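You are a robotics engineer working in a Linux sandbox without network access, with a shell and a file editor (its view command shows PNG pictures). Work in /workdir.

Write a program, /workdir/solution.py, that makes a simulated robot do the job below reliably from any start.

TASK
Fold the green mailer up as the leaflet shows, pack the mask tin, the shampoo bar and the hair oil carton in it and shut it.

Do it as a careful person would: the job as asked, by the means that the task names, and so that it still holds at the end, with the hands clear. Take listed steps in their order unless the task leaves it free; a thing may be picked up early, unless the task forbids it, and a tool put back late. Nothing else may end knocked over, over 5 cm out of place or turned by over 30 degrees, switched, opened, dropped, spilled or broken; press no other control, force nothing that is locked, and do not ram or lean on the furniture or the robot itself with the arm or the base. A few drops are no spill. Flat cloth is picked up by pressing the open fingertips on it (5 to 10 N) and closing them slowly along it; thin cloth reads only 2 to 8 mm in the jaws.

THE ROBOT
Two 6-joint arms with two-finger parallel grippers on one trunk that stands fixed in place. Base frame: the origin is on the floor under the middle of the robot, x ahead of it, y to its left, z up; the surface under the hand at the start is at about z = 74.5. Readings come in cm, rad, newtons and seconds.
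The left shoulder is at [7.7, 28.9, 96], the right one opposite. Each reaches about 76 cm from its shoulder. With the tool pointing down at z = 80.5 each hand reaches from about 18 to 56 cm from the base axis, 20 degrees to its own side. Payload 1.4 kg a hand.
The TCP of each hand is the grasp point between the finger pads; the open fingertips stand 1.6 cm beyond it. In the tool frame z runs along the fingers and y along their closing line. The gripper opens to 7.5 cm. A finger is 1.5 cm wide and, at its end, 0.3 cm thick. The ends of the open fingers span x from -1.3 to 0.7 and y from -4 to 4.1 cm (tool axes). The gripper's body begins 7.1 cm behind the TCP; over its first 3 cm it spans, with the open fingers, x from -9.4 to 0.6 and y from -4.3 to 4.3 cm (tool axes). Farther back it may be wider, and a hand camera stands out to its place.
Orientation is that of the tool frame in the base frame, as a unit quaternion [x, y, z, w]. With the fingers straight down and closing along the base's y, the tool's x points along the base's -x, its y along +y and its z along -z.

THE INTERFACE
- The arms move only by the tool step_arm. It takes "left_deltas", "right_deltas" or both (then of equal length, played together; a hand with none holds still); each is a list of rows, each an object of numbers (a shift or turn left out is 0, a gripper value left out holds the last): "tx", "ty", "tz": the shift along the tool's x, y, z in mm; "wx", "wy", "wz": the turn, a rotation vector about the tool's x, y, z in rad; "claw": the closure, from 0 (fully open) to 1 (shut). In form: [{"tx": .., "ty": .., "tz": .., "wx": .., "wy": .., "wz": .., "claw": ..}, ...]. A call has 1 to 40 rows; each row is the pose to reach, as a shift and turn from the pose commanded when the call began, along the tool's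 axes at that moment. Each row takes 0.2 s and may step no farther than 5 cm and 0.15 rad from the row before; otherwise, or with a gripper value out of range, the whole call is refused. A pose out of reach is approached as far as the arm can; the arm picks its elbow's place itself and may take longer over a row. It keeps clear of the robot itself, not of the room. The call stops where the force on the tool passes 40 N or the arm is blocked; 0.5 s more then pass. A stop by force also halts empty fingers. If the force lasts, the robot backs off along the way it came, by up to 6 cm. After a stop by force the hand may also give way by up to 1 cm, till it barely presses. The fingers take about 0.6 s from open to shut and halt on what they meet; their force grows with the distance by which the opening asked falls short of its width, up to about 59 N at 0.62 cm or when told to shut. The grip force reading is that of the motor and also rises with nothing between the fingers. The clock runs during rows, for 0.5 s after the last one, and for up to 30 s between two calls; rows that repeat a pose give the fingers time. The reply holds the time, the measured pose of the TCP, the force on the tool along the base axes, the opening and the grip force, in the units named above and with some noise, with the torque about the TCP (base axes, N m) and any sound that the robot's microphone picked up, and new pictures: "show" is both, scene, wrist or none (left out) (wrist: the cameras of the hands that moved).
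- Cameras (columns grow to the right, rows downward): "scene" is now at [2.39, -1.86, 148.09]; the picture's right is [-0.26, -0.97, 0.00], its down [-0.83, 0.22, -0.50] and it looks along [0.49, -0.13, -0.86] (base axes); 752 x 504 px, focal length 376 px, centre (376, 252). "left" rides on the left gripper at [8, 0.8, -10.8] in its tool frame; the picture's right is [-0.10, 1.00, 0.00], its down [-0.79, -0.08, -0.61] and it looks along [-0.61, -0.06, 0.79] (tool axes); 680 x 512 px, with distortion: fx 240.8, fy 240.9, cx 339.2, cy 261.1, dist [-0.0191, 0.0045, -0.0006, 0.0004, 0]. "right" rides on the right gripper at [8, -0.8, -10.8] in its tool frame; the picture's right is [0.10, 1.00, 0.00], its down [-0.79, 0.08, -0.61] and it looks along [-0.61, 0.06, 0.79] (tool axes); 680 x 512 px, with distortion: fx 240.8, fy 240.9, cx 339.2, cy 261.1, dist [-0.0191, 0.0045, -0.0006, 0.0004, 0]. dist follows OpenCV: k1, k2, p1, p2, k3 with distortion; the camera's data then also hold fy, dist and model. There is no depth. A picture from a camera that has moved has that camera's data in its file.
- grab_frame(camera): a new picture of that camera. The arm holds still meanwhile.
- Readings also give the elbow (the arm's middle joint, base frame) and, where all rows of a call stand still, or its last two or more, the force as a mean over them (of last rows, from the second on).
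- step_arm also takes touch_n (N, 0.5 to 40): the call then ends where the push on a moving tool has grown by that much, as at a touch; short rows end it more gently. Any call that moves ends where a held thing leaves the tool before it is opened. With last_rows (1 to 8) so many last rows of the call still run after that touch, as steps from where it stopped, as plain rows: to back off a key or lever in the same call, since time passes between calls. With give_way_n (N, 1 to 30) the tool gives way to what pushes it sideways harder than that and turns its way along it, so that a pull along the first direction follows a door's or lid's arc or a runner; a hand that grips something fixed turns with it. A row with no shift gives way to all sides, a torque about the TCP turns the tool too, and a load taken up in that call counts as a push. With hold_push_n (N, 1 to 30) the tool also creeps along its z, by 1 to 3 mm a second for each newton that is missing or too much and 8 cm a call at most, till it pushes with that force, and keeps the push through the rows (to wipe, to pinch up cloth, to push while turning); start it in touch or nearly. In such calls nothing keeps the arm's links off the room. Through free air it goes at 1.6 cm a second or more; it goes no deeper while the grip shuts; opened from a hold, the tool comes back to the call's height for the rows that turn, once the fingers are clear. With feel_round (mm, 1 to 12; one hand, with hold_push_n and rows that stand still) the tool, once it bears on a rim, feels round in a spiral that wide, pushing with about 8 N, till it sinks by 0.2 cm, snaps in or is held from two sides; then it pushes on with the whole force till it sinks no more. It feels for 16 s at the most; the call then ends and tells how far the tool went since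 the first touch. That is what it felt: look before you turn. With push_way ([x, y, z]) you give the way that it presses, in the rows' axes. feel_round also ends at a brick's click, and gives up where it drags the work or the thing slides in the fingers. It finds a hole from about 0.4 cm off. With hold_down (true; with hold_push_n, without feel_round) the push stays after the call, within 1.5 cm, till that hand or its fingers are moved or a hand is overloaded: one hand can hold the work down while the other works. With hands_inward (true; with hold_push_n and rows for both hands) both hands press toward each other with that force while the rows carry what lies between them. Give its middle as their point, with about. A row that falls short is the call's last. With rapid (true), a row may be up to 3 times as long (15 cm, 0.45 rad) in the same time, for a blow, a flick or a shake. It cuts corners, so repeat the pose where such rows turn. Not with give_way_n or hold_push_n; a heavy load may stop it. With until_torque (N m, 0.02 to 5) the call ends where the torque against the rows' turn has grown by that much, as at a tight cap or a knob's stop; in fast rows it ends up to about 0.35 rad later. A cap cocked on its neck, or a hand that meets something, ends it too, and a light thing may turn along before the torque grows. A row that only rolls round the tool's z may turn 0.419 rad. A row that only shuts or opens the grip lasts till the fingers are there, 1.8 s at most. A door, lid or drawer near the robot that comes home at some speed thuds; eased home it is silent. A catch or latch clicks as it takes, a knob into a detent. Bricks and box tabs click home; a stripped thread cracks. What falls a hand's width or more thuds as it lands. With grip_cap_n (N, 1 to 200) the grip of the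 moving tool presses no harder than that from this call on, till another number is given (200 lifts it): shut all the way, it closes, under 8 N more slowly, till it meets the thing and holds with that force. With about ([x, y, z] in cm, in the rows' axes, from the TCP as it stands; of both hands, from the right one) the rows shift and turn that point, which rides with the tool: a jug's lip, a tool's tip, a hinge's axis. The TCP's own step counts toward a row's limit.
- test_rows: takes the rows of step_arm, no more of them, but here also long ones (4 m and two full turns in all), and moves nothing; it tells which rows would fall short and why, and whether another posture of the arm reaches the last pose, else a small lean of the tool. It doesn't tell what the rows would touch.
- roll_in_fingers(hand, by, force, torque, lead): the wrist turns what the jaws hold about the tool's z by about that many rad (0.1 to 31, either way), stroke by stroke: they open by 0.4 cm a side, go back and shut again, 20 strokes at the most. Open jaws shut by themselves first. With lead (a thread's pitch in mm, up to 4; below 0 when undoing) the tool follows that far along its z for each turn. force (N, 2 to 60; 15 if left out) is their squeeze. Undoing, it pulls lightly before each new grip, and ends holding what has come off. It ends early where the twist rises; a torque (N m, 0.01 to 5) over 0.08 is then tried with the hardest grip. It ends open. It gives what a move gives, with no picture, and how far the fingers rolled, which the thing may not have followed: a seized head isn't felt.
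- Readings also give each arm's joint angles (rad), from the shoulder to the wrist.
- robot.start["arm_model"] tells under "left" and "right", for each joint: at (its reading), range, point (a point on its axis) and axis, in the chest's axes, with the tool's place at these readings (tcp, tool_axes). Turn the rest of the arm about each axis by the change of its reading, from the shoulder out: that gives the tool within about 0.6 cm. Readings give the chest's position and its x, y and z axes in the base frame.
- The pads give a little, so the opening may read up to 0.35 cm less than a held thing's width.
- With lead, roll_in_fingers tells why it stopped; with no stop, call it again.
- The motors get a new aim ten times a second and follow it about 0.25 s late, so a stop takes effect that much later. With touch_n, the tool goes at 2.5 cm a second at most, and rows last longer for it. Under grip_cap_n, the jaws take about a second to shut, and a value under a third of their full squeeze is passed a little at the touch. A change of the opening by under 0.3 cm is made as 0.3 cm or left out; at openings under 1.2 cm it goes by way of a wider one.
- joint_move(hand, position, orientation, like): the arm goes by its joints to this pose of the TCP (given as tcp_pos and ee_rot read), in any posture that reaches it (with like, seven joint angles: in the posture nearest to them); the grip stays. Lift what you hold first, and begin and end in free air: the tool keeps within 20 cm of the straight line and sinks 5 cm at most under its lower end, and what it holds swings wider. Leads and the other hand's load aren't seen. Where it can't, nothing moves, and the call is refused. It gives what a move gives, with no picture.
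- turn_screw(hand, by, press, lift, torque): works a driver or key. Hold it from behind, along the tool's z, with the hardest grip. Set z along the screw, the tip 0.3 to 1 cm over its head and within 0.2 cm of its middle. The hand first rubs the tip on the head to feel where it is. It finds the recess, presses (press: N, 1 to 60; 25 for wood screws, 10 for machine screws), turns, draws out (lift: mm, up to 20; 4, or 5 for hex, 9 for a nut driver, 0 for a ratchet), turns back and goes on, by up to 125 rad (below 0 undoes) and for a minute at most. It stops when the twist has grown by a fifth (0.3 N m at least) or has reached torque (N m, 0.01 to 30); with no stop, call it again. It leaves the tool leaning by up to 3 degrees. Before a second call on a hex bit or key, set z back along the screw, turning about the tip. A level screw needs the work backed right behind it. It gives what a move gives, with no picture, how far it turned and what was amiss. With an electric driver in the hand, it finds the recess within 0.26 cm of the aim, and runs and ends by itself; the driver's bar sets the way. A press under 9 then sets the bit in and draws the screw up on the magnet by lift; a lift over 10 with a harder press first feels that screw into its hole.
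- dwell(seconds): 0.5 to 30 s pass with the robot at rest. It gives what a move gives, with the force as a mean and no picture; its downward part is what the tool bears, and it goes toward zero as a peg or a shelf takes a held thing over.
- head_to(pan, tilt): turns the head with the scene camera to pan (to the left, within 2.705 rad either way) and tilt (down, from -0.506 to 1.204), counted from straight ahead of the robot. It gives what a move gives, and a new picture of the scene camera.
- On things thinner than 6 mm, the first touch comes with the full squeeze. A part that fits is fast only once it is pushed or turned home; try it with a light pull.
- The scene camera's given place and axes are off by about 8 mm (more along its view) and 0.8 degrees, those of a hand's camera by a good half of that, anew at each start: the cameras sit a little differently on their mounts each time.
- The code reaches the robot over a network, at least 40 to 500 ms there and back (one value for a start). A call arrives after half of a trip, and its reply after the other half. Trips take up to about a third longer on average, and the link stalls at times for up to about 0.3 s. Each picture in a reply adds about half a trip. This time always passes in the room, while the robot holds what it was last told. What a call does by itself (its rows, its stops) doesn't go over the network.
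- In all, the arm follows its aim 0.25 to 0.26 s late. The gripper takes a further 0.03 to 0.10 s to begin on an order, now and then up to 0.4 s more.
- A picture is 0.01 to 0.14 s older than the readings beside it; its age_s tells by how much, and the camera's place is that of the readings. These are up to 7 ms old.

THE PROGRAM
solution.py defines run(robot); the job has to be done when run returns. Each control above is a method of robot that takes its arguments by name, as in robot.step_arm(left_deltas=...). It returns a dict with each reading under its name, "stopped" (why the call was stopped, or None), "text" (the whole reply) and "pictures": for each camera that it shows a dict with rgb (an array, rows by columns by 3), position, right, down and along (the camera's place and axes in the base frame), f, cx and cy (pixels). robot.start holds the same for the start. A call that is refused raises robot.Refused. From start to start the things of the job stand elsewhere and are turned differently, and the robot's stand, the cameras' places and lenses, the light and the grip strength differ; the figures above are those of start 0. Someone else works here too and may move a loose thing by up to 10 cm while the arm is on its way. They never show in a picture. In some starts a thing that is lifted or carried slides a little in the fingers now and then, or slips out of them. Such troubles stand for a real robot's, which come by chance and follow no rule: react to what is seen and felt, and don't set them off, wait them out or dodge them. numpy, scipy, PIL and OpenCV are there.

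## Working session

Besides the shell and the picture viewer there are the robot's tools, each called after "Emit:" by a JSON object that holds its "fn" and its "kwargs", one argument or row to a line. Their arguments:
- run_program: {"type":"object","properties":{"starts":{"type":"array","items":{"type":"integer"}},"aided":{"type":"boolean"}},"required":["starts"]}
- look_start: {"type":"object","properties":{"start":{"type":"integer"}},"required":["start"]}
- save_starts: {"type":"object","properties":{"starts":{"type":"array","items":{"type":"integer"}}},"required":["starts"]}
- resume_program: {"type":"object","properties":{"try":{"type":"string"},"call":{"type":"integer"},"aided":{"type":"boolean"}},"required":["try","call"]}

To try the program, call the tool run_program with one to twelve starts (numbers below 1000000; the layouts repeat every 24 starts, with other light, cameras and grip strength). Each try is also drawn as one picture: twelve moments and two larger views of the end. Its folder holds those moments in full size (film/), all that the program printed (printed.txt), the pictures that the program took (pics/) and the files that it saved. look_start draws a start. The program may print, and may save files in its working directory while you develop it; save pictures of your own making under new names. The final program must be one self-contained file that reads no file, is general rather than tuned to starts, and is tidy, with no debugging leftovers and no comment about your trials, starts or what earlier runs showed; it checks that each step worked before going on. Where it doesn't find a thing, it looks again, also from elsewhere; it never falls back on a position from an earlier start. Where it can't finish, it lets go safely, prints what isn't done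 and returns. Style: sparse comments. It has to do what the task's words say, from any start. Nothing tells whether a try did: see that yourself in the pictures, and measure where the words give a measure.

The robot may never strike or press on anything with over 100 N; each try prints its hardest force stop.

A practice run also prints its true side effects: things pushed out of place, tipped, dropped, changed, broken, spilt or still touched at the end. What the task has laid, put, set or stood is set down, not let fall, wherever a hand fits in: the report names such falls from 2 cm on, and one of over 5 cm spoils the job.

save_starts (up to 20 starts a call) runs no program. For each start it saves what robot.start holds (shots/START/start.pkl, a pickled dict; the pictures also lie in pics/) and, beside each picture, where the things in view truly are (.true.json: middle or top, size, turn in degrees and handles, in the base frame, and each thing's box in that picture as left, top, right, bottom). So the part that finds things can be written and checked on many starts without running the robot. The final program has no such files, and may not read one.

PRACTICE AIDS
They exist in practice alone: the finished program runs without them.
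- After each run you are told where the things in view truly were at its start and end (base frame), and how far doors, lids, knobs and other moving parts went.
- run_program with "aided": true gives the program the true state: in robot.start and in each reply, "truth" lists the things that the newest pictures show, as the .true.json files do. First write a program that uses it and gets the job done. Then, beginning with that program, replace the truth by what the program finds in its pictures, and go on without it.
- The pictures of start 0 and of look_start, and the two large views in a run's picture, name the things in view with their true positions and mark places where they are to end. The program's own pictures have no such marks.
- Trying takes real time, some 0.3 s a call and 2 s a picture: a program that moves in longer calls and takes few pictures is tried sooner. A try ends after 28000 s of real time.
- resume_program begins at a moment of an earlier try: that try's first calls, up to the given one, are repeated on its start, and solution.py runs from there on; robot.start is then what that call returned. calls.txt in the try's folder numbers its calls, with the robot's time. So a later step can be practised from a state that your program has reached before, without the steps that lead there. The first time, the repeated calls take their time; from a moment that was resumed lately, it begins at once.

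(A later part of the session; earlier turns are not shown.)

```bash
cd /workdir && cat runs/084_start54/log.txt | cut -c1-220 | head -20; cut -c1-200 runs/084_start54/moves.txt | sed -n 1,90p
```

```text
== shut the lid 1322.7 cp 536
TROUBLE test ['close_lid:1894']
      obs47 q0.84 [41.1  0.1] -88 FW=90 BW=91 lid=38 TF=76 RFE=90 RBE=90 ROW=90 RWT=90 RIW=90 RLW=92 LFE=90 LBE=90 LOW=89 LWT=90 LIW=90 LLW=94
      obs48 q0.87 [41.1  0. ] -88 TF=79
== shut the lid 1388.4 cp 565
      obs49 q0.84 [43.5  0.6] -87 lid=52 TF=65/61
== shut the lid 1440.3 cp 596
      obs50 q0.86 [46.2  1.1] -86 RLW=95/92
== bring the mailer to its place 1491.1 cp 626
TROUBLE no hand can move the mailer ['move_mailer:1394', 'shift_mailer:1385']
      obs51 q0.86 [46.2  1.1] -86
      obs52 q0.86 [46.2  1.1] -86 FW=93
== bring the mailer to its place 1491.1 cp 632
TROUBLE no hand can move the mailer ['move_mailer:1394', 'shift_mailer:1385']
      obs53 q0.87 [46.2  1.1] -86
      obs54 q0.87 [46.2  1.1] -86
== bring the mailer to its place 1491.1 cp 638
TROUBLE no hand can move the mailer ['move_mailer:1394', 'shift_mailer:1385']
      obs55 q0.86 [46.2  1.1] -86
      obs56 q0.86 [46.2  1.1] -86
== shut the lid 1322.7 cp 536
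  537 1329.2 close_lid:1890>travel:926 r 11 [46.7  0.7 96.9] err [-0.2  0.4 -0.3] F [-0. -0.  1.] read [-1. -0.  0.] w 5.02
  539 1331.0 logged:2191>close_lid:1892 r 2 [46.7  0.7 94.9] err [-0.2  0.4 -0.2] F [-0. -0.  1.] read [4. 2. 2.] w 5.02
  540 1332.3 close_lid:1894>follow:971 r 1 [46.4  0.3 94.1] err [-0.2  0.2 -0.2] F [-0. -0.  1.] read [-6. -4. -1.] w 5.02
  541 1333.3 close_lid:1894>follow:971 r 1 [45.9  0.3 93.5] err [0.1 0.1 0. ] F [-0. -0. -1.] read [3. 2. 3.] w 5.02
  542 1334.3 close_lid:1894>follow:971 r 1 [45.5  0.2 93. ] err [-0.   0.1 -0.1] F [ 0. -0. -2.] read [4. 3. 3.] w 5.02
  543 1335.8 close_lid:1894>follow:971 r 1 [45.2  0.2 92.4] err [-0.3  0.1 -0.2] F [ 0. -1. -2.] read [-0.  0.  2.] w 4.72
  544 1337.4 close_lid:1894>follow:971 r 1 [44.9  0.2 91.8] err [-0.3 -0.   0. ] F [ 1. -0. -4.] read [1. 0. 3.] w 4.42
  545 1338.4 close_lid:1894>follow:971 r 1 [44.7  0.2 91.2] err [-0.2 -0.   0. ] F [ 1. -0. -5.] read [1. 1. 6.] w 4.42
  546 1339.4 close_lid:1894>follow:971 r 1 [44.4  0.2 90.3] err [-0.4 -0.1 -0.3] F [ 1. -1. -4.] read [5. 4. 5.] w 3.93
  547 1340.9 close_lid:1894>follow:971 r 1 [44.2  0.2 89.5] err [-0.3 -0.2 -0.5] F [ 1. -0. -4.] read [1. 1. 4.] w 3.66
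  548 1341.9 close_lid:1894>follow:971 r 1 [43.3  0.2 88.7] err [ 0.3 -0.1  0. ] F [ 0. -0. -4.] read [6. 4. 4.] w 3.66
  549 1342.9 close_lid:1894>follow:971 r 1 [42.3  0.1 88. ] err [ 0.8 -0.1  0.4] F [-0.  0. -3.] read [4. 2. 4.] w 3.66
  550 1344.0 close_lid:1894>follow:971 r 1 [41.4  0.1 87.2] err [ 1.  -0.1  0.6] F [-1.  0. -3.] read [3. 0. 5.] w 3.66
  551 1345.0 close_lid:1894>follow:971 r 1 [41.   0.1 86.6] err [ 0.7 -0.2  0.4] F [-1.  1. -3.] read [4. 2. 4.] w 3.66
  552 1346.0 close_lid:1894>follow:971 r 1 [40.6  0.1 85.9] err [ 0.5 -0.1  0.4] F [-1.  2. -5.] read [4. 1. 4.] w 3.7
  553 1347.5 close_lid:1894>follow:971 r 1 [40.2  0.1 85.3] err [-0.1 -0.2 -0.2] F [-1.  1. -4.] read [ 0. -0.  5.] w 3.8
  554 1348.6 close_lid:1894>follow:971 r 1 [39.8  0.  84.6] err [-0.3 -0.2 -0.3] F [-1.  1. -4.] read [3. 1. 4.] w 3.8
  555 1350.2 close_lid:1894>follow:971 r 1 [39.6  0.  83.8] err [-0.7 -0.2 -0.7] F [ 0.  1. -3.] read [-1. -0.  4.] w 3.89
  556 1352.1 close_lid:1894>follow:971 r 1 [39.3  0.  82.9] err [-0.7 -0.  -0.6] F [ 0.  1. -3.] read [ 0. -0.  5.] w 4.09
TROUBLE test ['close_lid:1894']
  557 1353.7 attempt:1982>let_go:1952 r 1 [38.6 -0.  82.3] err [0.2 0.  0.2] F [ 1.  1. -2.] read [-1. -2.  3.] w 5.58
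  558 1356.0 attempt:1982>let_go:1960 r 7 [34.9 -4.3 87.9] err [ 0.  -0.  -0.2] F [ 0.  1. -1.] read [ 0.  2. -2.] w 5.58
      obs47 q0.84 [41.1  0.1] -88 FW=90 BW=91 lid=38 TF=76 RFE=90 RBE=90 ROW=90 RWT=90 RIW=90 RLW=92 LFE=90 LBE=90 LOW=89 LWT=90 LIW=90 LLW=94
  562 1388.4 park:931>travel:926 r 12 [ 32.8 -24.3  99.7] err [-0.2  0.2  0.3] F [-0. -1.  2.] read [2. 2. 0.] w 5.58
      obs48 q0.87 [41.1  0. ] -88 TF=79
== shut the lid 1388.4 cp 565
  566 1397.3 close_lid:1890>travel:926 r 11 [39.  -0.5 90.8] err [-0.1  0.1 -0.5] F [-1. -0.  1.] read [ 1.  0. -0.] w 5.87
  568 1399.2 logged:2191>close_lid:1892 r 3 [39.  -0.5 88.8] err [-0.1 -0.  -0.3] F [-1.  0.  1.] read [ 0. -0.  2.] w 5.87
  569 1400.8 close_lid:1894>follow:971 r 1 [38.8 -0.5 88.6] err [-0.4 -0.2 -0.8] F [-1. -0.  1.] read [1. 0. 1.] w 5.48
  570 1401.8 close_lid:1894>follow:971 r 1 [38.6 -0.5 88.4] err [-0.7 -0.5 -0.9] F [-0.  0. -0.] read [3. 2. 1.] w 5.08
  571 1402.8 close_lid:1894>follow:971 r 1 [38.7 -0.5 87.9] err [-0.7 -0.6 -0.7] F [ 0.  1. -1.] read [0. 0. 2.] w 5.08
  572 1404.4 close_lid:1894>follow:971 r 1 [38.9 -0.5 87.5] err [-0.7 -0.6 -0.8] F [ 0.  0. -0.] read [-2. -0.  1.] w 4.79
  573 1405.8 close_lid:1894>follow:971 r 1 [39.  -0.5 87. ] err [-0.6 -0.6 -0.7] F [ 1.  1. -2.] read [-1.  0.  2.] w 4.49
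  574 1406.9 close_lid:1894>follow:971 r 1 [39.5 -0.5 86.5] err [-0.4 -0.2 -0.4] F [ 1.  1. -1.] read [-2. -2.  0.] w 4.19
  575 1408.4 close_lid:1894>follow:971 r 1 [40.  -0.5 86.1] err [-0.2 -0.  -0.2] F [ 1.  1. -1.] read [-3. -1.  1.] w 3.8
  576 1409.6 close_lid:1894>follow:971 r 1 [39.7 -0.5 85.4] err [0.2 0.1 0.2] F [ 0.  0. -0.] read [5. 3. 0.] w 3.8
  577 1410.6 close_lid:1894>follow:971 r 1 [39.4 -0.5 84.8] err [0.2 0.2 0.3] F [ 0.  0. -0.] read [1. 1. 1.] w 3.8
  578 1412.1 close_lid:1894>follow:971 r 1 [39.1 -0.5 84.2] err [0.4 0.2 0.5] F [ 1.  1. -1.] read [-0.  0.  1.] w 4.12
  579 1413.2 close_lid:1894>follow:971 r 1 [38.9 -0.5 83.3] err [0.5 0.4 0.6] F [ 1.  1. -1.] read [-2. -0.  4.] w 4.12
  580 1414.2 close_lid:1894>follow:971 r 1 [38.7 -0.5 82.4] err [0.5 0.4 0.7] F [ 0.  0. -1.] read [ 0. -1.  3.] w 4.46
  581 1415.3 close_lid:1896>follow:971 r 1 [38.5 -0.5 82.5] err [0.6 0.3 0.6] F [ 0.  1. -2.] read [ 0.  1. -2.] w 4.46
  582 1416.5 close_lid:1896>follow:971 r 2 [38.3 -0.5 82.7] err [0.6 0.2 0.5] F [-1.  0. -2.] read [-2. -0.  1.] w 4.42
  583 1417.8 close_lid:1896>follow:971 r 2 [38.1 -0.6 82.8] err [-0.2 -0.1 -0.4] F [-1. -0. -0.] read [-2. -2.  1.] w 4.42
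  584 1418.8 close_lid:1896>follow:971 r 1 [37.9 -0.6 83. ] err [-0.1 -0.2 -0.4] F [-2. -1.  1.] read [1. 0. 1.] w 4.42
  585 1419.8 close_lid:1896>follow:971 r 1 [37.7 -0.6 83.2] err [-0.7 -0.5 -0.7] F [-1. -0.  0.] read [-4. -2.  1.] w 4.42
  586 1420.8 close_lid:1896>follow:971 r 1 [37.3 -0.6 83.2] err [-0.6 -0.5 -0.5] F [-1. -0.  1.] read [-2. -1.  2.] w 5.02
  587 1421.8 close_lid:1896>follow:971 r 1 [37.  -0.6 83.3] err [-0.5 -0.4 -0.2] F [-1. -0.  1.] read [-2. -1.  1.] w 5.64
  588 1423.3 close_lid:1896>follow:971 r 1 [36.6 -0.6 83.5] err [-0.3 -0.3 -0.1] F [-1.  0.  1.] read [-2. -0.  1.] w 6.24
  589 1425.6 logged:2191>close_lid:1898 r 7 [36.3 -0.6 81.3] err [-0.2 -0.2  0.5] F [ 0.  2. -8.] read [-1. -2. 11.] w 6.2
  590 1427.5 logged:2191>close_lid:1898 r 5 [36.3 -0.6 81.3] err [-0.1 -0.2  0.4] F [ -0.   1. -14.] read [-2. -0. 16.] w 6.2
  592 1436.7 close_lid:1900>lift_off:1259 r 8 [36.3 -0.6 91.3] err [ 0.  -0.  -0.3] F [-0.  0.  1.] read [5. 2. 0.] w 6.24
  593 1440.3 park:931>travel:926 r 12 [ 32.8 -24.3  99.7] err [0.  0.3 0.1] F [-0. -1.  2.] read [ 0.  1. -0.] w 6.24
      obs49 q0.84 [43.5  0.6] -87 lid=52 TF=65/61
== shut the lid 1440.3 cp 596
  597 1445.2 close_lid:1890>travel:921 r 1 [ 32.8 -24.3  99.7] err [-0.1  0.2  0.1] F [-0. -1.  2.] read [2. 0. 1.] w 5.64
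  598 1448.7 close_lid:1890>travel:926 r 12 [39.  -0.2 88.9] err [-0.2  0.  -0.4] F [ 0.  0. -0.] read [-0. -0.  1.] w 5.64
  600 1450.7 logged:2191>close_lid:1892 r 3 [39.  -0.2 86.9] err [-0.1 -0.1 -0.3] F [ 0.  1. -0.] read [0. 1. 1.] w 5.64
  601 1452.0 close_lid:1894>follow:971 r 1 [39.2 -0.2 86.6] err [-0.4 -0.4 -0.7] F [-0.  0.  0.] read [-3. -2.  1.] w 5.64
  602 1453.5 close_lid:1894>follow:971 r 1 [39.3 -0.2 86.2] err [-0.6 -0.5 -0.7] F [-1. -0.  0.] read [-0.  1.  0.] w 5.35
  603 1454.5 close_lid:1894>follow:971 r 1 [39.5 -0.2 85.9] err [-0.7 -0.5 -0.9] F [-1. -0.  1.] read [-2. -0.  0.] w 5.35
  604 1456.1 close_lid:1894>follow:971 r 1 [39.9 -0.2 85.4] err [-0.8 -0.5 -1. ] F [ 1.  1. -1.] read [-3.  0.  0.] w 5.05
  605 1457.7 close_lid:1894>follow:971 r 1 [40.3 -0.1 84.9] err [-0.8 -0.6 -1. ] F [0. 0. 0.] read [-2.  0.  1.] w 4.75
  606 1459.2 close_lid:1894>follow:971 r 1 [40.9 -0.1 84.6] err [-0.5 -0.5 -0.7] F [ 0.  0. -0.] read [-2.  0.  0.] w 4.46
  607 1460.8 close_lid:1894>follow:971 r 1 [41.4 -0.1 84.3] err [-0.5 -0.4 -0.6] F [ 1.  1. -1.] read [-1. -0.  0.] w 4.06
  608 1461.8 close_lid:1894>follow:971 r 1 [41.3 -0.1 83.6] err [-0.2 -0.3 -0.3] F [ 1.  1. -1.] read [ 0. -1.  1.] w 4.06
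  609 1463.3 close_lid:1894>follow:971 r 1 [41.2 -0.1 82.9] err [0. 0. 0.] F [0. 1. 0.] read [-1. -1.  2.] w 4.36
  610 1464.3 close_lid:1894>follow:971 r 1 [41.  -0.1 82.2] err [0.5 0.3 0.7] F [ 1.  1. -1.] read [ 0. -0.  3.] w 4.36
  611 1465.7 close_lid:1896>follow:971 r 2 [40.8 -0.1 82.3] err [0.6 0.3 0.6] F [-1.  0.  0.] read [ 3.  3. -2.] w 4.36
  612 1466.9 close_lid:1896>follow:971 r 2 [40.6 -0.1 82.5] err [ 0.2 -0.   0.2] F [-1.  0. -1.] read [-1. -1.  1.] w 4.36
  613 1468.0 close_lid:1896>follow:971 r 1 [40.3 -0.1 82.6] err [-0.3 -0.3 -0.5] F [-1.  0. -1.] read [-1.  0.  1.] w 4.36
  614 1469.0 close_lid:1896>follow:971 r 1 [40.1 -0.1 82.8] err [-0.3 -0.4 -0.6] F [-1.  0. -0.] read [-4. -2.  0.] w 4.36
  615 1470.0 close_lid:1896>follow:971 r 1 [39.9 -0.2 83. ] err [-0.5 -0.4 -0.7] F [-1. -0.  1.] read [-3. -2.  1.] w 4.36
  616 1471.0 close_lid:1896>follow:971 r 1 [39.5 -0.2 83.1] err [-0.4 -0.4 -0.4] F [-1.  0.  0.] read [-3. -2.  0.] w 5.05
  617 1472.5 close_lid:1896>follow:971 r 1 [39.2 -0.2 83.2] err [-0.3 -0.2 -0.2] F [-0.  1. -0.] read [-1. -2.  0.] w 5.54
  618 1474.1 close_lid:1896>follow:971 r 1 [38.8 -0.2 83.3] err [-0.1 -0.1 -0.1] F [-1.  0.  0.] read [-0. -0.  2.] w 6.14
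  619 1476.3 logged:2191>close_lid:1898 r 7 [38.5 -0.2 81.1] err [ 0.  -0.   0.7] F [ 0.  1. -7.] read [ 1. -1. 10.] w 6.14
  620 1478.3 logged:2191>close_lid:1898 r 5 [38.5 -0.2 81.1] err [ 0.1 -0.   0.6] F [ -0.   1. -13.] read [-0. -1. 18.] w 6.11
  622 1487.6 close_lid:1900>lift_off:1259 r 8 [38.5 -0.2 91.1] err [-0.1 -0.3 -0.4] F [-0.  0.  1.] read [-3. -1. -2.] w 6.14
  623 1491.1 park:931>travel:926 r 12 [ 32.8 -24.3  99.7] err [-0.1  0.1  0.2] F [0. 0. 1.] read [ 1. -0. -0.] w 6.14
      obs50 q0.86 [46.2  1.1] -86 RLW=95/92
== bring the mailer to its place 1491.1 cp 626
TROUBLE no hand can move the mailer ['move_mailer:1394', 'shift_mailer:1385']
      obs51 q0.86 [46.2  1.1] -86
      obs52 q0.86 [46.2  1.1] -86 FW=93
== bring the mailer to its place 1491.1 cp 632
TROUBLE no hand can move the mailer ['move_mailer:1394', 'shift_mailer:1385']
      obs53 q0.87 [46.2  1.1] -86
      obs54 q0.87 [46.2  1.1] -86
== bring the mailer to its place 1491.1 cp 638
```

```bash
cd /workdir && cat dev/e_arrange.py; sed -n 1,140p dev/f_fold.py
```

```text
# ---------------------------------------------------------------- laying the blank straight

PIVOT = pose((0, 4.5, 0))
DRAG_SPOTS = [[(x, y, HALF_BOARD) for x, y in pair] for pair in (
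    [(19.5, 0), (-19.5, 0)], [(13, 0), (-13, 0)], [(0, 25.5), (0, -8.8)],
    [(6, 20), (-6.5, -8.8)], [(6, 20), (6.5, -8.8)], [(6, 20), (-19.5, 0)])]


def work_places(table):
    """Where the mailer is worked on: first with its lid to the left, then with its front wall to the robot."""
    x, y = min(max(42, table.front + 9), table.back - 27.5), max(0, table.right + 52)
    return lying(x, y - 7, 0), lying(x, y, -90)


def turning(M, goal, table, share):
    """The flat blank's pose part of the way to a goal, kept off the leaflet and the wall."""
    T = blend(M @ PIVOT, goal @ PIVOT, share) @ inv(PIVOT)
    rim = apply(T, SILHOUETTE)
    return shifted(T, [min(0, table.back - 2.5 - rim[:, 0].max()), max(0, table.right + 2.5 - rim[:, 1].min()), 0])


def rectangle(x0, x1, y0, y1):
    return np.array([(x0, y0, 0), (x1, y0, 0), (x1, y1, 0), (x0, y1, 0)])


def swept_areas(M, table):
    """Outlines of where the mailer and the hands will pass close over the table."""
    across, facing = work_places(table)
    shares = np.linspace(0, 1, 25)
    return ([apply(T, SILHOUETTE) for T in [M] + [turning(M, across, table, s) for s in shares]]
            + [apply(blend(across, facing, s), rectangle(-24, 24, -8, 9)) for s in shares[::2]]
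            + [apply(across, rectangle(-5, 13, -18, 38)), apply(facing, rectangle(-37, 37, -9, 11))])


def distance_from(areas, points):
    outlines = [area[:, :2].astype(np.float32) for area in areas]
    return np.array([min(-cv2.pointPolygonTest(outline, p[:2], True) for outline in outlines) for p in np.asarray(points).tolist()])


def from_shoulder(hand, point):
    """The level distance and the way from a shoulder to a point."""
    d = np.array([point[0] - 6, point[1] - 30 * SIDE[hand], 0])
    return np.linalg.norm(d), unit(d)


def fingertip(hand, tip, push=(0, 0, 0), roll=0):
    """Shut fingers on a point, leaning back toward the shoulder as far as the reach asks for."""
    distance, way = from_shoulder(hand, tip)
    lean = np.interp(distance, [40, 60, 72], [0, 34, 60])
    z = way * sind(lean) - EZ * cosd(lean)
    return Aim(tool(tip, z, rot(z, roll) @ -way), 0, push)


def drag(rig, tracks, force, roll=0):
    """Presses the fingertips on what lies under the starts of their tracks and draws it along them."""
    def each(aims):
        return {hand: [fingertip(hand, *aim, roll=roll) for aim in aims(track)] for hand, track in tracks.items()}
    down = -force * EZ
    rig.move(2, **each(lambda track: [(track[0] + 0.8 * EZ,)]))
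    rig.move(0.7, **each(lambda track: [(track[0],), (track[0], down)]
                         + [(b, down + 0.38 * force * unit(b - a + 1e-6)) for a, b in zip(track, track[1:])] + [(track[-1], down)]))
    rig.move(1.5, **each(lambda track: [(track[-1],), (track[-1] + 5 * EZ,)]))


def slide_blank(rig, box, goal):
    """Turns and slides the flat blank toward a goal by two far-apart spots, as far as one stroke of both hands goes."""
    turn = gap(box.M, goal)[1]
    stages = [box.M] + [turning(box.M, goal, rig.table, s) for s in np.linspace(0, min(1.2, 72 / max(turn, 1)), 9)[1:]]
    best = (1, 0)
    for pair, sign, order in product(DRAG_SPOTS, (1, -1), (1, -1)):
        spots = dict(zip(HANDS, (np.array(pair) * [sign, 1, 1])[::order]))
        margins = []
        for T in stages:
            tips = {hand: apply(T, spot) for hand, spot in spots.items()}
            aims = {hand: fingertip(hand, tip) for hand, tip in tips.items()}
            parts = [capsules(hand, aim.T, 0) for hand, aim in aims.items()]
            margin = min(arm_gap(*parts) - 4, *(rig.wall_gap(p) - 2 for p in parts), *(tip[0] - rig.table.front - 3 for tip in tips.values()),
                         *(30 * rig.arm[hand].room(raised(aim, h)) - 3 for hand, aim in aims.items() for h in (0, 5)))
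            if margin < 0:
                break
            margins.append(margin)
        best = max(best, (len(margins), min(margins + [3]) + np.linalg.norm(np.subtract(*pair)) / 5, spots), key=lambda option: option[:2])
    if best[0] < 2:
        raise Trouble('the hands cannot reach the blank')
    stages = stages[:best[0]]
    tracks = {hand: [apply(T, spot) for T in stages] for hand, spot in best[2].items()}
    for hand in HANDS:
        rig.travel(hand, fingertip(hand, tracks[hand][0] + 5 * EZ), box)
    confirm(rig, 'right', box)
    drag(rig, tracks, 6)
    return Mailer(blend(box.M, stages[-1], 0.8), box.angle)


# ---------------------------------------------------------------- front and back wall, the lid lying to the left

def leaning(box, tip, away, tilt, width=0.0, finger=0, push=(0, 0, 0), turn=0):
    """An aim given in the mailer's frame, the hand leaning toward `away`; with finger = 1, the
    fingertip on that side is on the point."""
    spin = rot(EZ, turn)
    z, camera = spin @ -(away * sind(tilt) + EZ * cosd(tilt)), spin @ -EX
    y = finger * width / 2 * np.sign(np.cross(z, camera) @ away)
    return Aim(box.M @ tool(np.array(tip, float), z, camera, y), width, box.M[:3, :3] @ np.array(push, float), (0, y, TIP))


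class Swing:
    """The places that a wall passes as it rises about its crease from lying along `out`."""

    def __init__(self, hinge, out):
        self.hinge, self.out = np.array(hinge, float), out

    def normal(self, angle):
        return EZ * cosd(angle) - self.out * sind(angle)

    def at(self, angle, radius, behind=0.0):
        return self.hinge + radius * (self.out * cosd(angle) + EZ * sind(angle)) - behind * self.normal(angle)


FRONT, BASE, BACK = Swing((3, -5.65, 0), -EY), Swing((3, 5.65, 0), -EY), Swing((0, 5.65, 0), EY)


def raised(aim, height):
    return aim.but(T=shifted(aim.T, height * EZ), push=(0, 0, 0))


def lift_off(rig, hand, height=6):
    aim = rig.arm[hand].aim
    rig.go(hand, raised(aim, 0), raised(aim, height))


def bear_down(rig, hand, box, aim, push):
    rig.go(hand, raised(aim, 1.5))
    rig.go(hand, aim, aim.but(push=box.M[:3, :3] @ push), step=0.7)


def prise_up(rig, box, top=37, force=10):
    """Butts the flat front wall's edge and carries it up by friction, until the back crease keeps a bend."""
    def butt(angle, radius, push=0, lift=0):
        push = push * (EY * cosd(angle) - EZ * sind(angle)) + lift * BASE.normal(angle)
        return leaning(box, BASE.at(angle, radius), -EY, 10, 1.5, 1, push, turn=20)
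    rig.go('right', raised(butt(0, 18.35), 0.7))
    rig.go('right', butt(0, 18.35), butt(0, 18.35, 0, -5), butt(0, 17.35, 4, -5), butt(0, 17.35, force, -5), step=0.7)
    rig.go('right', *[butt(a, 17.35, force, 1) for a in np.linspace(0, top, 5)], step=0.7)
    rig.go('right', butt(top - 10, 17.35, force / 2), butt(top - 20, 17.35, 2), butt(top - 20, 20), step=0.7)
    return box.folded({'back': 11})


def lift_front_wall(rig, box):
    """Tips the blank by pressing its bent back wall flat, gets a finger under the front wall and lifts that half way."""
    def ramp(tip, width=2.5, push=(0, 0, 0)):
        return leaning(box, tip, -EY, 35, width, 1, push)
    on_back, on_base = (leaning(box, (3, y, 0.3), EY, 36) for y in (10, 3))
    rig.travel('right', ramp(FRONT.at(20, 10)), box)
    confirm(rig, 'right', box)
    rig.travel('left', raised(on_back, 5), box)
    bear_down(rig, 'left', box, on_back, (0, -3, -18))
    if box.angle['back'] + box.angle['front'] / 3 < 7:
        box = prise_up(rig, box)
    box = observe(rig, box.folded({'base': box.angle['back']}))
    edge = box.point('front', 3, -11.95)
    if edge[2] < 1.2:
        raise Trouble('the front wall has not risen')
    tip = edge + (0, 1.3, -min(1.7, edge[2] - 0.4))
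    rig.go('right', ramp(tip - 3.5 * EY, 6), ramp(tip, 6), step=1.2)
    lift_off(rig, 'left', 4)
    bear_down(rig, 'left', box, on_base, (0, -3, -19))
    rig.go('right', *[ramp(FRONT.at(a, 5, 0.15), push=4.5 * FRONT.normal(a)) for a in (30, 45, 60, 75, 88)], step=0.7)
    rig.go('right', ramp(FRONT.at(60, 5, 0.15)), ramp(FRONT.at(35, 8.5)), ramp(FRONT.at(60, 12)), step=1.5)
    lift_off(rig, 'left')
    return box.folded({'front': 40})


def fold_back_wall(rig, box, top=136):
    """Tips the blank by its front wall to get a hand under the lid, then holds the base and folds the back wall over."""
    front, back, hold = box.angle['front'], box.angle['back'], leaning(box, (0, -1.5, 0.3), -EY, 52)

    def wedge(tip, tilt=60, push=(0, 0, 0)):
        return leaning(box, tip, EY, tilt, push=push)

    def presser(angle, behind=-0.3, push=0):
        return leaning(box, FRONT.at(angle, 4.8, behind) - 0.5 * EX, -EY, 10, push=(0, 0, -push))

    def finger(a, force):
        return wedge(BACK.at(a, 5.2, 0.45), np.interp(a, [60, 120], [60, 35]), force * BACK.normal(a))
    if back < 25:
        rig.travel('right', presser(front + 25, -3), box)
        confirm(rig, 'right', box)
        rig.travel('left', wedge((0, 30.7, 1)), box)
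        rig.go('right', presser(front + 10), *[presser(a, push=2) for a in np.linspace(front, 0, 4)], presser(0, push=8), step=1)
        rig.go('left', wedge((0, 17, 1)), step=1.5)
        rig.go('right', presser(0), presser(front / 2), presser(front + 15), presser(front + 25, -3), step=1.2)
        rig.go('right', raised(hold, 4))
    else:
        rig.travel('left', wedge((0, 13, 1)), box)
        rig.travel('right', raised(hold, 4), box)
    rig.go('right', hold, hold.but(push=box.M[:3, :3] @ (0, 3, -18)), step=0.8)
    rig.go('left', wedge((0, 11.5, 1)), *[finger(a, 1.5 + a / 30) for a in np.linspace(30, top, 9)], step=1)
    rig.wait(8)
    rig.go('left', *[finger(a, max(0, (a - 75) / 11)) for a in np.linspace(top, 62, 6)], wedge((0, 16, 5), 55), step=1.5)
    lift_off(rig, 'right', 8)
    return box.folded({'base': 0, 'back': 76, 'front': min(front, 32)})


def pinching(box, x, slant, camera, width=0.0, push=0, radius=2.6):
    """An aim with the fingers on both sides of the front wall, the hand slanting along it toward +x."""
    tip, up = box.point('front', x, -5.65 - radius), box.frames()['front'][:3, :3] @ -EY
    return Aim(box.M @ tool(tip, -(up * cosd(slant) + EX * sind(slant)), camera * EX), width, (0, 0, -push))


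def stand_front_wall(rig, box, top=104):
    """Takes the half-raised front wall between the fingers and rolls it up about its crease."""
    low = max(box.angle['front'], 42)

    def grip(angle, width=0.0, push=0, radius=2.6):
        return pinching(box.folded({'front': angle}), -3, 0, -1, width, push, radius)
    rig.travel('right', grip(low, 4, radius=8.5), box)
    confirm(rig, 'right', box)
    rig.go('right', grip(low, 4), step=1.5)
    rig.go('right', grip(low + 8, 2, 1), grip(low + 14, 0, 4), step=0.6)
    rig.go('right', *[grip(a, 0, 7) for a in np.linspace(low + 14, top, 6)], step=1)
    rig.wait(6)
    rig.go('right', *[grip(a, 0, 3) for a in np.linspace(top, 62, 5)], grip(62, 3), grip(62, 3, radius=9), step=1.2)
    return box.folded({'front': 59})


def take_front_wall(rig, hand, box, grip, push=0):
    rig.travel(hand, pinching(box, *grip, 2.4, radius=8.5), box)
    confirm(rig, hand, box)
    rig.go(hand, pinching(box, *grip, 2.4), step=1.5)
    rig.go(hand, pinching(box, *grip), pinching(box, *grip, push=push), step=0.7)
    if not 0.1 < rig.arm[hand].width() < 0.5:
        raise Trouble('the front wall is not between the fingers')
```

```bash
cd /workdir && sed -n 140,350p dev/f_fold.py; cat dev/off.py
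```

```text
        raise Trouble('the front wall is not between the fingers')


def leave_front_wall(rig, hand, box, grip):
    rig.go(hand, pinching(box, *grip), pinching(box, *grip, 2.4), step=0.7)
    rig.go(hand, pinching(box, *grip, 2.4, radius=9), step=1.5)


def shift_mailer(rig, box, goal):
    """Slides the mailer by its front wall as far toward a pose as one grip allows."""
    stages, best = [Mailer(blend(box.M, goal, s), box.angle) for s in np.linspace(0, 1, 13)], (1, 0)
    for hand, slant, camera in product(HANDS, (0, -30, 30), (1, -1)):
        grip, arm, rooms = (3 * np.sign(slant or SIDE[hand]), slant, camera), rig.arm[hand], []
        for stage in stages:
            aim = pinching(stage, *grip)
            parts, room = capsules(hand, aim.T, 2.4), min(arm.room(aim), arm.room(pinching(stage, *grip, radius=9)))
            if room < 0.12 or rig.wall_gap(parts) < 2.5 or point_gaps(aim.T, 2.4, parts, stage.cloud(['lid', 'tuck', ('wing', 1), ('wing', -1)])).min() < 2:
                break
            rooms.append(room)
        if (len(rooms), min(rooms, default=0)) > best[:2]:
            best = len(rooms), min(rooms), hand, grip
    if best[0] < 2:
        raise Trouble('no hand can move the mailer')
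    count, _, hand, grip = best
    take_front_wall(rig, hand, box, grip)
    rig.go(hand, *[pinching(stage, *grip) for stage in stages[:count]], step=1.2)
    leave_front_wall(rig, hand, stages[count - 1], grip)
    return stages[count - 1]


def move_mailer(rig, box, goal):
    return (slide_blank if box.angle['front'] < 20 else shift_mailer)(rig, box, goal)


# ---------------------------------------------------------------- the ends, the front wall facing the robot
# An end is told by s: 1 is the right one, -1 the left one.

def end_hand(s):
    return 'right' if s > 0 else 'left'


def roll_front_wall(rig, box, s, angle, push):
    stages = [box.folded({'front': a}) for a in np.linspace(box.angle['front'], angle, 4)]
    rig.go(end_hand(s), *[pinching(stage, 4 * s, 40 * s, s, push=push) for stage in stages], step=1)
    return stages[-1]


def hold_front_wall(rig, box, s, angle=86, push=10):
    take_front_wall(rig, end_hand(s), box, (4 * s, 40 * s, s), 3)
    return roll_front_wall(rig, box, s, angle, push)


def release_front_wall(rig, box, s, angle):
    box = roll_front_wall(rig, box, s, angle, 3)
    leave_front_wall(rig, end_hand(s), box, (4 * s, 40 * s, s))
    return box


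def touching(box, name, spot, R, force=0.0, off=0.0, width=0.0, finger=0):
    """An aim that brings a fingertip of the hand, oriented R, as near to a spot on a panel's outer face as it can come."""
    frame, point = box.frames()[name], (0, finger * (width / 2 + 0.1), TIP)
    normal, cover = frame[:3, 2], apply(frame, COVER[name])
    T = pose(apply(frame, (*spot, -0.4)) - R @ point, R)
    while gripper_gaps(T, width, cover).min() < HALF_BOARD:
        T = shifted(T, -0.05 * normal)
    return Aim(box.M @ shifted(T, -off * normal), width, box.M[:3, :3] @ normal * force, point)


def slanted(s, azimuth, tilt, roll):
    """A hand's orientation at the end s: leaning out (azimuth 0) or to the front (90),
    with the camera below it (roll 0) or round to the side."""
    away = np.array([s * cosd(azimuth), -sind(azimuth), 0])
    z = -(away * sind(tilt) + EZ * cosd(tilt))
    return tool(np.zeros(3), z, rot(z, s * roll) @ (away * cosd(tilt) - EZ * sind(tilt)))[:3, :3]


def fold_ear(rig, box, name, top=150):
    (kind, s), hand = name, end_hand(name[1])

    def finger(a, force=0, off=0):
        R = slanted(s, np.interp(a, [0, 120], [0, 45]), 55, 90) if kind == 'back ear' else slanted(s, np.interp(a, [0, 60], [20, 0]), 47, 0)
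        return touching(box.folded({name: a}), name, (13.9 * s, 8.8 if kind == 'back ear' else -8.8), R, force, off)
    rig.travel(hand, finger(box.angle[name], off=1), box)
    rig.go(hand, *[finger(a, 1.5 + a / 100 if kind == 'back ear' else 1.1 + a / 250) for a in np.linspace(box.angle[name], top, 11)], step=1)
    rig.wait(5)
    rig.go(hand, *[finger(a) for a in np.linspace(top, 68, 6)], finger(68, off=1.5), step=1.5)
    return box.folded({name: 85})


def fold_ears(rig, box, s):
    """Folds both ears at an end well past square, while the other hand holds the front wall."""
    rest = box.angle['front']
    box = observe(rig, hold_front_wall(rig, box, -s))
    for name in ('back ear', s), ('front ear', s):
        if box.angle[name] < EAR_SET:
            box = fold_ear(rig, box, name)
    rig.park(box, end_hand(s))
    return release_front_wall(rig, box, -s, max(rest, 64))


def side_hand(s, out, forward):
    """A hand's orientation at the end s, closing across the side wall and leaning outward and to the front."""
    return rot(EX, forward) @ rot(EY, s * out) @ np.column_stack([-EY, -EX, -EZ])


def along_fingers(box, tip, R, width=0.0, back=0.0, push=0):
    return Aim(box.M @ pose(np.array(tip) - (TIP + back) * R[:, 2], R), width, (0, 0, -push))


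def on_side(box, s, width=0.0, back=0.0):
    """An aim with the fingers on both sides of the ears or the wall at the end s."""
    return along_fingers(box, (9.5 * s, 0.6, 1.0), side_hand(s, 0, 36), width, back)


def clamp_walls(rig, box, s):
    """Stands the front and back wall upright and leaves the hand at the other end clamping both ears there."""
    hand, holder = end_hand(s), end_hand(-s)

    def on_ear(a, width=0.0, back=0.0):
        tip = box.folded({'back': a}).point(('back ear', s), 12.4 * s, 9)
        return along_fingers(box, tip, rot(EX, a - 90) @ side_hand(s, 0, 38), width, back)
    start = box.angle['back']
    rig.travel(hand, on_ear(start, 3, 6), box)
    confirm(rig, hand, box)
    rig.go(hand, on_ear(start, 3), on_ear(start), step=1)
    rig.go(hand, *[on_ear(a) for a in np.linspace(start, 90, 5)], step=0.7)
    box = observe(rig, box.folded({'back': 88}))
    rig.travel(holder, on_side(box, -s, 3.4, 8), box)
    rig.go(holder, on_side(box, -s, 3.4), step=1.2)
    rig.settle(holder)
    rig.go(holder, on_side(box, -s), step=0.7, grip=6)
    rig.go(hand, rig.arm[hand].aim.but(width=3), on_ear(90, 3, 7), step=1.2)
    box = hold_front_wall(rig, box, s, 90, 6)
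    rig.go(holder, rig.arm[holder].aim, grip=200)
    return release_front_wall(rig, box, s, 87)


def side_finger(box, s, outer, upper, force=0.0):
    """The leading finger on the inner wall at a stage of rolling the side over."""
    turned, stage = outer + 2 * upper, box.folded({('outer', s): outer, ('top', s): upper, ('inner', s): upper})
    R = side_hand(s, np.interp(turned, [30, 110, 180], [58, 32, 0]), np.interp(turned, [20, 100], [0, 40]))
    width = np.interp(turned, [110, 170], [0, 7.3])
    if turned > 180:
        width = np.clip(9.97 - s * stage.point(('inner', s), 21.7 * s, -0.5, -0.4)[0] + np.interp(turned, [180, 220], [1.5, 0.25]), 0, 7.3)
    return touching(stage, ('inner', s), (21.7 * s, -0.5), R, force, 0, width, s)


def roll_side(rig, box, s):
    """Gets a finger under the side flap while the other hand tips the mailer, and rolls the flap up and over the ears."""
    hand, holder = end_hand(s), end_hand(-s)
    hold, edge = rig.arm[holder].aim, np.array([-9.82 * s, 0, -HALF_BOARD])
    tipped = box.M @ pose(edge, rot(EY, -4 * s)) @ pose(-edge) @ inv(box.M)

    def wedge(x, z):
        return along_fingers(box, (x * s, -0.5, z), side_hand(s, 58, 0))
    rig.travel(hand, wedge(25, 1.5), box)
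    rig.move(1, **{hand: [wedge(24.5, 0.5)], holder: [hold.but(T=tipped @ hold.T, push=(0, 0, 0))]})
    rig.go(hand, wedge(21.8, 0.6), side_finger(box, s, 11, 6), step=1)
    rig.go(holder, hold.but(T=inv(tipped) @ hold.T, push=(0, 0, -8)), step=0.5)
    rig.go(hand, *[side_finger(box, s, a, 12, 1.6) for a in np.linspace(20, 90, 8)], step=1)
    rig.go(holder, hold.but(push=(0, 0, -8)), step=0.5)
    observe(rig, box.folded({('outer', s): 90, ('top', s): 12, ('inner', s): 12}))
    rig.go(hand, *[side_finger(box, s, 90, b, np.interp(b, [20, 55, 75], [3, 3.5, 1])) for b in (20, 28, 36, 45, 52, 60, 66, 72, 78)], step=0.7)


def lock_side(rig, box, s):
    """Squeezes the rolled wall, leans the gripper's heel on it and eases the grip, until both tabs click into their slots."""
    hand, R, heel = end_hand(s), side_hand(s, 0, 46), np.array([0.6, 0, -7.1])

    def pressing(z, width, force=0, y=-3.6):
        x = 9.3 - 0.3 * max(0, width - 1.3)
        return Aim(box.M @ pose(np.array([x * s, y, z]) - R @ heel, R), width, (0, 0, -force), heel)
    before = rig.clicks
    rig.go(hand, pressing(8, 3.2, y=-5), pressing(8, 3.2), pressing(7.3, 3.2), step=0.7)
    rig.go(hand, pressing(7.3, 0), step=0.4)
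    for force in (12, 16, 20, 22, 22, 22):
        rig.go(hand, pressing(6.9, 0, force), step=0.4)
        rig.go(hand, pressing(6.9, 1.3, force), step=0.4)
        if rig.clicks >= before + 2:
            break
    rig.go(hand, pressing(6.9, 1.5, 21), step=0.4)
    rig.go(hand, pressing(7, 2.2), pressing(7.6, 2.2), step=0.7)
    if rig.clicks < before + 2:
        raise Trouble('the tabs have not clicked into their slots')
    return box.folded({(name, s): 90 for name in ('outer', 'top', 'inner', 'front ear', 'back ear')})


def fold_side(rig, box, s):
    """Rolls one side over its ears, unless it already hangs there, and locks it, while the other hand holds the far end."""
    holder, hanging = end_hand(-s), box.angle['outer', s] > 70
    if hanging or box.locked(-s):
        rig.travel(holder, on_side(box, -s, 3, 8), box)
        confirm(rig, holder, box)
        rig.go(holder, on_side(box, -s, 3), step=1.2)
        rig.go(holder, on_side(box, -s), step=0.7)
    else:
        box = clamp_walls(rig, box, s)
    box = observe(rig, box)
    if hanging:
        box = box.folded({('outer', s): 90, ('top', s): 70, ('inner', s): 105})
        rig.travel(end_hand(s), on_side(box, s, 3.2, 9), box)
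    else:
        roll_side(rig, box, s)
    box = lock_side(rig, box, s)
    rig.move(1.2, **{end_hand(e): [on_side(box, e, 2.6), on_side(box, e, 2.6, 9)] for e in (1, -1)})
    return box
# offline stand-in: a rig with nominal arms, no robot
import os, time
exec(open('/workdir/dev/lib.py').read())
os.chdir('/workdir/tmp'); exec(open('/workdir/dev/x_dev.py').read()); log = print
class Fake:
    start = pickle.load(open('/workdir/shots/6/start.pkl', 'rb'))
A = Rig(Fake)
def put(hand, aim): A.arm[hand].aim = aim
for h in HANDS: put(h, Aim(pose([30, 34 * SIDE[h], 95], DOWN), 7.5))
```

```bash
cd /workdir && cat dev/a_base.py; grep -c "== shut the lid" runs/07[14]_start*/log.txt runs/069_start*/log.txt | awk -F: '{printf "%s ", $2}'
```

```text
import re
from contextlib import suppress
from functools import cached_property
from itertools import product

import numpy as np
import cv2
from scipy.ndimage import gaussian_filter1d, map_coordinates
from scipy.spatial import cKDTree
from scipy.spatial.transform import Rotation as Rot

# Lengths are in cm and angles in degrees, except for joint angles (rad).
HANDS = ('left', 'right')
SIDE = {'left': 1, 'right': -1}
OTHER = {'left': 'right', 'right': 'left'}
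EX, EY, EZ = np.eye(3)
DOWN = np.diag([-1.0, 1.0, -1.0])
TABLE = 74.5
TIP = 1.65


class Trouble(Exception):
    """A step cannot go on."""


class Moved(Trouble):
    """What a hand was about to touch is no longer where it was seen."""


def unit(v):
    return np.asarray(v, float) / np.linalg.norm(v)


def sind(deg):
    return np.sin(np.radians(deg))


def cosd(deg):
    return np.cos(np.radians(deg))


def rot(axis, deg):
    return cv2.Rodrigues(unit(axis) * np.radians(deg))[0]


def rotvec(R):
    return Rot.from_matrix(R).as_rotvec()


def pose(p, R=None):
    T = np.eye(4)
    T[:3, 3] = p
    if R is not None:
        T[:3, :3] = R
    return T


def small(x):
    return pose(x[:3], cv2.Rodrigues(np.radians(np.asarray(x[3:6], float)))[0])


def inv(T):
    return pose(-T[:3, :3].T @ T[:3, 3], T[:3, :3].T)


def apply(T, pts):
    return np.asarray(pts, float) @ T[:3, :3].T + T[:3, 3]


def gap(A, B):
    return np.linalg.norm(A[:3, 3] - B[:3, 3]), np.degrees(np.linalg.norm(rotvec(A[:3, :3].T @ B[:3, :3])))


def near(A, B, distance, angle):
    return gap(A, B)[0] < distance and gap(A, B)[1] < angle


def blend(A, B, s):
    w = rotvec(A[:3, :3].T @ B[:3, :3])
    return pose(A[:3, 3] + s * (B[:3, 3] - A[:3, 3]), A[:3, :3] @ cv2.Rodrigues(s * w)[0])


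def shifted(T, d):
    return pose(T[:3, 3] + d, T[:3, :3])


def heading(T):
    return np.degrees(np.arctan2(T[1, 0], T[0, 0]))


def wrap(deg):
    return (deg + 180) % 360 - 180


# ---------------------------------------------------------------- kinematics

LIMITS = np.array([[-2.58, 3.01], [-1.53, 2.05], [0.035, 3.05], [-1.535, 1.535], [0.035, 3.1], [-2.059, 2.059]])
STIFFNESS = np.array([80, 80, 80, 10, 10, 10.0])
FRICTION = np.radians([0.16, 0.37, 0.24, 0.29, 0.32, 0.21])
UPPER, FORE, FORE_BEND = 26.4, np.hypot(24.5, 6.0), np.arctan2(6.0, 24.5)


def joints(hand, T):
    """Joint angles for a tool pose, and the room to the nearest limit (rad; below 0 it is out of reach)."""
    s = SIDE[hand]
    w = apply(T, [-4.4, 0, -16.63]) - [6, 30 * s, 96]
    a = np.arctan2(w[1], w[0])
    R = rot(EZ, -np.degrees(a)) @ T[:3, :3]
    z = R[:, 2]
    yaw, pitch = np.arcsin(np.clip(z[1], -1, 1)), np.arctan2(-z[2], z[0])
    r, h = np.hypot(w[0], w[1]) - 2 - 7.4 * np.cos(pitch), w[2] + 7.4 * np.sin(pitch)
    d = np.hypot(r, h)
    bend = np.arccos(np.clip((d * d - UPPER ** 2 - FORE ** 2) / (2 * UPPER * FORE), -1, 1))
    q2 = np.arctan2(r, h) - np.arctan2(FORE * np.sin(bend), UPPER + FORE * np.cos(bend))
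    q3 = bend + FORE_BEND
    y = (rot(EY, np.degrees(pitch)) @ rot(EZ, np.degrees(yaw))).T @ R[:, 1]
    q = np.array([-s * a, q2, q3, pitch - q2 - q3 + np.pi / 2, np.pi / 2 + s * yaw, -s * np.arctan2(y[2], y[1])])
    return q, min((q - LIMITS[:, 0]).min(), (LIMITS[:, 1] - q).min(), (UPPER + FORE - 0.5 - d) / 10)


def chain(hand, q):
    """The tool's pose for joint angles (or a stack of them), with a point on each joint and its axis."""
    s = SIDE[hand]
    spots = np.array([[6, 0, 96], [8, 0, 96], [8, 0, 122.4], [32.5, 0, 128.4], [39.9, 0, 128.4], [39.9, 0, 128.4]]) + [0, 30 * s, 0]
    T, points, axes = np.tile(np.eye(4), q.shape[:-1] + (1, 1)), [], []
    for p, a, angle in zip(spots, (-s * EZ, EY, EY, EY, s * EZ, -s * EX), (q - np.array([0, 0, 1, 0, 1, 0]) * np.pi / 2).T):
        points.append(T[..., :3, :3] @ p + T[..., :3, 3])
        axes.append(T[..., :3, :3] @ a)
        K = np.array([[0, -a[2], a[1], 0], [a[2], 0, -a[0], 0], [-a[1], a[0], 0, 0], [0, 0, 0, 0]])
        K[:3, 3] = -K[:3, :3] @ p
        T = T @ (np.eye(4) + np.multiply.outer(np.sin(angle), K) + np.multiply.outer(1 - np.cos(angle), K @ K))
    return T @ pose([56.53, 30 * s, 124], np.column_stack([-EZ, EY, EX])), np.array(points), np.array(axes)


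def weight_torques(hand, q):
    T, p, axes = chain(hand, q)
    centres = np.array([p[0], (p[1] + p[2]) / 2, (p[2] + p[3]) / 2, (p[3] + p[4]) / 2, p[4], apply(T, [-3.5, 0, -10])])
    kg = np.array([0, 1.4, 1.0, 0.45, 0.4, 0.7])
    return np.array([np.cross(kg[i:] @ (centres[i:] - p[i]), -0.0981 * EZ) @ axes[i] for i in range(6)])


def capsules(hand, T, width):
    _, p, axes = chain(hand, joints(hand, T)[0])
    up, w, camera = axes[4] * SIDE[hand], width / 2, [8, 0.8 * SIDE[hand], -10.8]
    in_tool = [([-4.4, 0, -10], [-4.4, 0, -17], 3.3), (camera, camera, 2.2), (camera, [-2, 0, -12.3], 0.8),
               ([-8, -3, -8], [-8, 3, -8], 1.6), ([-0.8, -3, -8], [-0.8, 3, -8], 1.6)]
    for s in (1, -1):
        in_tool += [([-8, 3 * s, -8], [-0.8, 3 * s, -8], 1.6), ([-8, s * (w + 1.4), -5.8], [-0.8, s * (w + 1.4), -5], 1.5),
                    ([0, s * w, 1.2], [-0.5, s * (w + 1.2), -4], 0.7), ([-0.3, s * w, 1], [-5, s * (w + 1.2), -4], 0.7)]
    parts = [(*apply(T, [a, b]), r) for a, b, r in in_tool]
    parts += [(p[4], p[4] + 7 * up, 3.8), (p[3] - 1.5 * axes[3], p[3] + 1.5 * axes[3], 4), (p[2], p[3], 4)]
    return [np.array(column) for column in zip(*parts)]


def arm_gap(one, two):
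    """The least distance between two sets of capsules."""
    a, u, b, v = one[0][:, None], (one[1] - one[0])[:, None], two[0][None], (two[1] - two[0])[None]
    uu, vv, uv = (u * u).sum(-1) + 1e-9, (v * v).sum(-1) + 1e-9, (u * v).sum(-1)
    ur, vr = (u * (a - b)).sum(-1), (v * (a - b)).sum(-1)
    s = np.clip((uv * vr - ur * vv) / (uu * vv - uv * uv + 1e-9), 0, 1)
    t = np.clip((uv * s + vr) / vv, 0, 1)
    s = np.clip((uv * t - ur) / uu, 0, 1)
    return (np.linalg.norm(a - b + u * s[..., None] - v * t[..., None], axis=-1) - one[2][:, None] - two[2][None]).min()


def gripper_gaps(T, width, points):
    """The distance of each point from a gripper's wedge-shaped fingers and its body."""
    x, y, z = apply(inv(T), points).T
    side = np.abs(y) - width / 2
    ramp = z - np.interp(x, [-9.4, -8, -6, -4, -2, -0.55], [-5.1, -4.8, -3.7, -2, 0, TIP])
    flare = side - np.interp(z, [-4, -2, 0, TIP], [2.7, 1.5, 0.6, 0.2])
    fingers = np.max([z - TIP, -7.1 - z, x - 0.55, -9.4 - x, 0.7 * ramp, -side, 0.9 * flare], axis=0)
    return np.minimum(fingers, np.max([z + 7.1, -10.1 - z, x - 0.6, -9.4 - x, np.abs(y) - 4.3], axis=0))


def point_gaps(T, width, parts, points):
    a, b, r = (column[[0, 1, 2, -3, -2, -1]] for column in parts)
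    u, d = b - a, points[:, None] - a
    s = np.clip((d * u).sum(-1) / ((u * u).sum(-1) + 1e-9), 0, 1)
    return np.minimum(gripper_gaps(T, width, points), (np.linalg.norm(d - s[..., None] * u, axis=-1) - r).min(1))


def slab_gap(parts):
    """The least distance of the capsules from the robot's own top plate."""
    P = np.linspace(parts[0], parts[1], 5)
    return (np.hypot(np.maximum(P[..., 0] - 14.5, 0), np.maximum(P[..., 2] - 89.3, 0)) - parts[2]).min()


def lowest(parts):
    return (np.minimum(parts[0][:, 2], parts[1][:, 2]) - parts[2]).min()


def read_pose(reply, hand):
    return pose(reply[hand + '_tcp_pos'], Rot.from_quat(reply[hand + '_ee_rot']).as_matrix())


class Calibration:
    """What lies between readings and truth: joint offsets, sag under load, and the seats of camera and shoulder."""
    PRIOR = np.r_[np.zeros(6), 0, 0.03, 0.06, 0.4, 0.4, 0.1, np.zeros(12)]
    SPREAD = np.r_[1, 1, 1, 3, 3, 3, 0.01, 0.04, 0.05, 0.15, 0.15, 0.05, [0.35] * 3, [0.3] * 3, 0.15, 0.15, 0.15, 0.7, 0.7, 0.01]

    def __init__(self, hand):
        self.hand, self.x, self.frame = hand, self.PRIOR.copy(), np.eye(4)

    def slip(self, torques, slack):
        play = 0.1 * np.tanh(torques / 0.05 - 1.5 * slack / FRICTION)
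        return np.radians(self.x[:6] + self.x[6:12] * torques + play)

    def seat(self):
        return small(self.x[12:18])

    def stand(self):
        shoulder = pose([6, 30 * SIDE[self.hand], 96])
        return self.frame @ shoulder @ small(self.x[18:]) @ inv(shoulder)
1 1 1 1 1 1 1 1 1 1 1 0 0 1 1 1 1 1 1 1 1 0 1 1 1 0 1 0 0 1 1 1 1 1 1 0 
```

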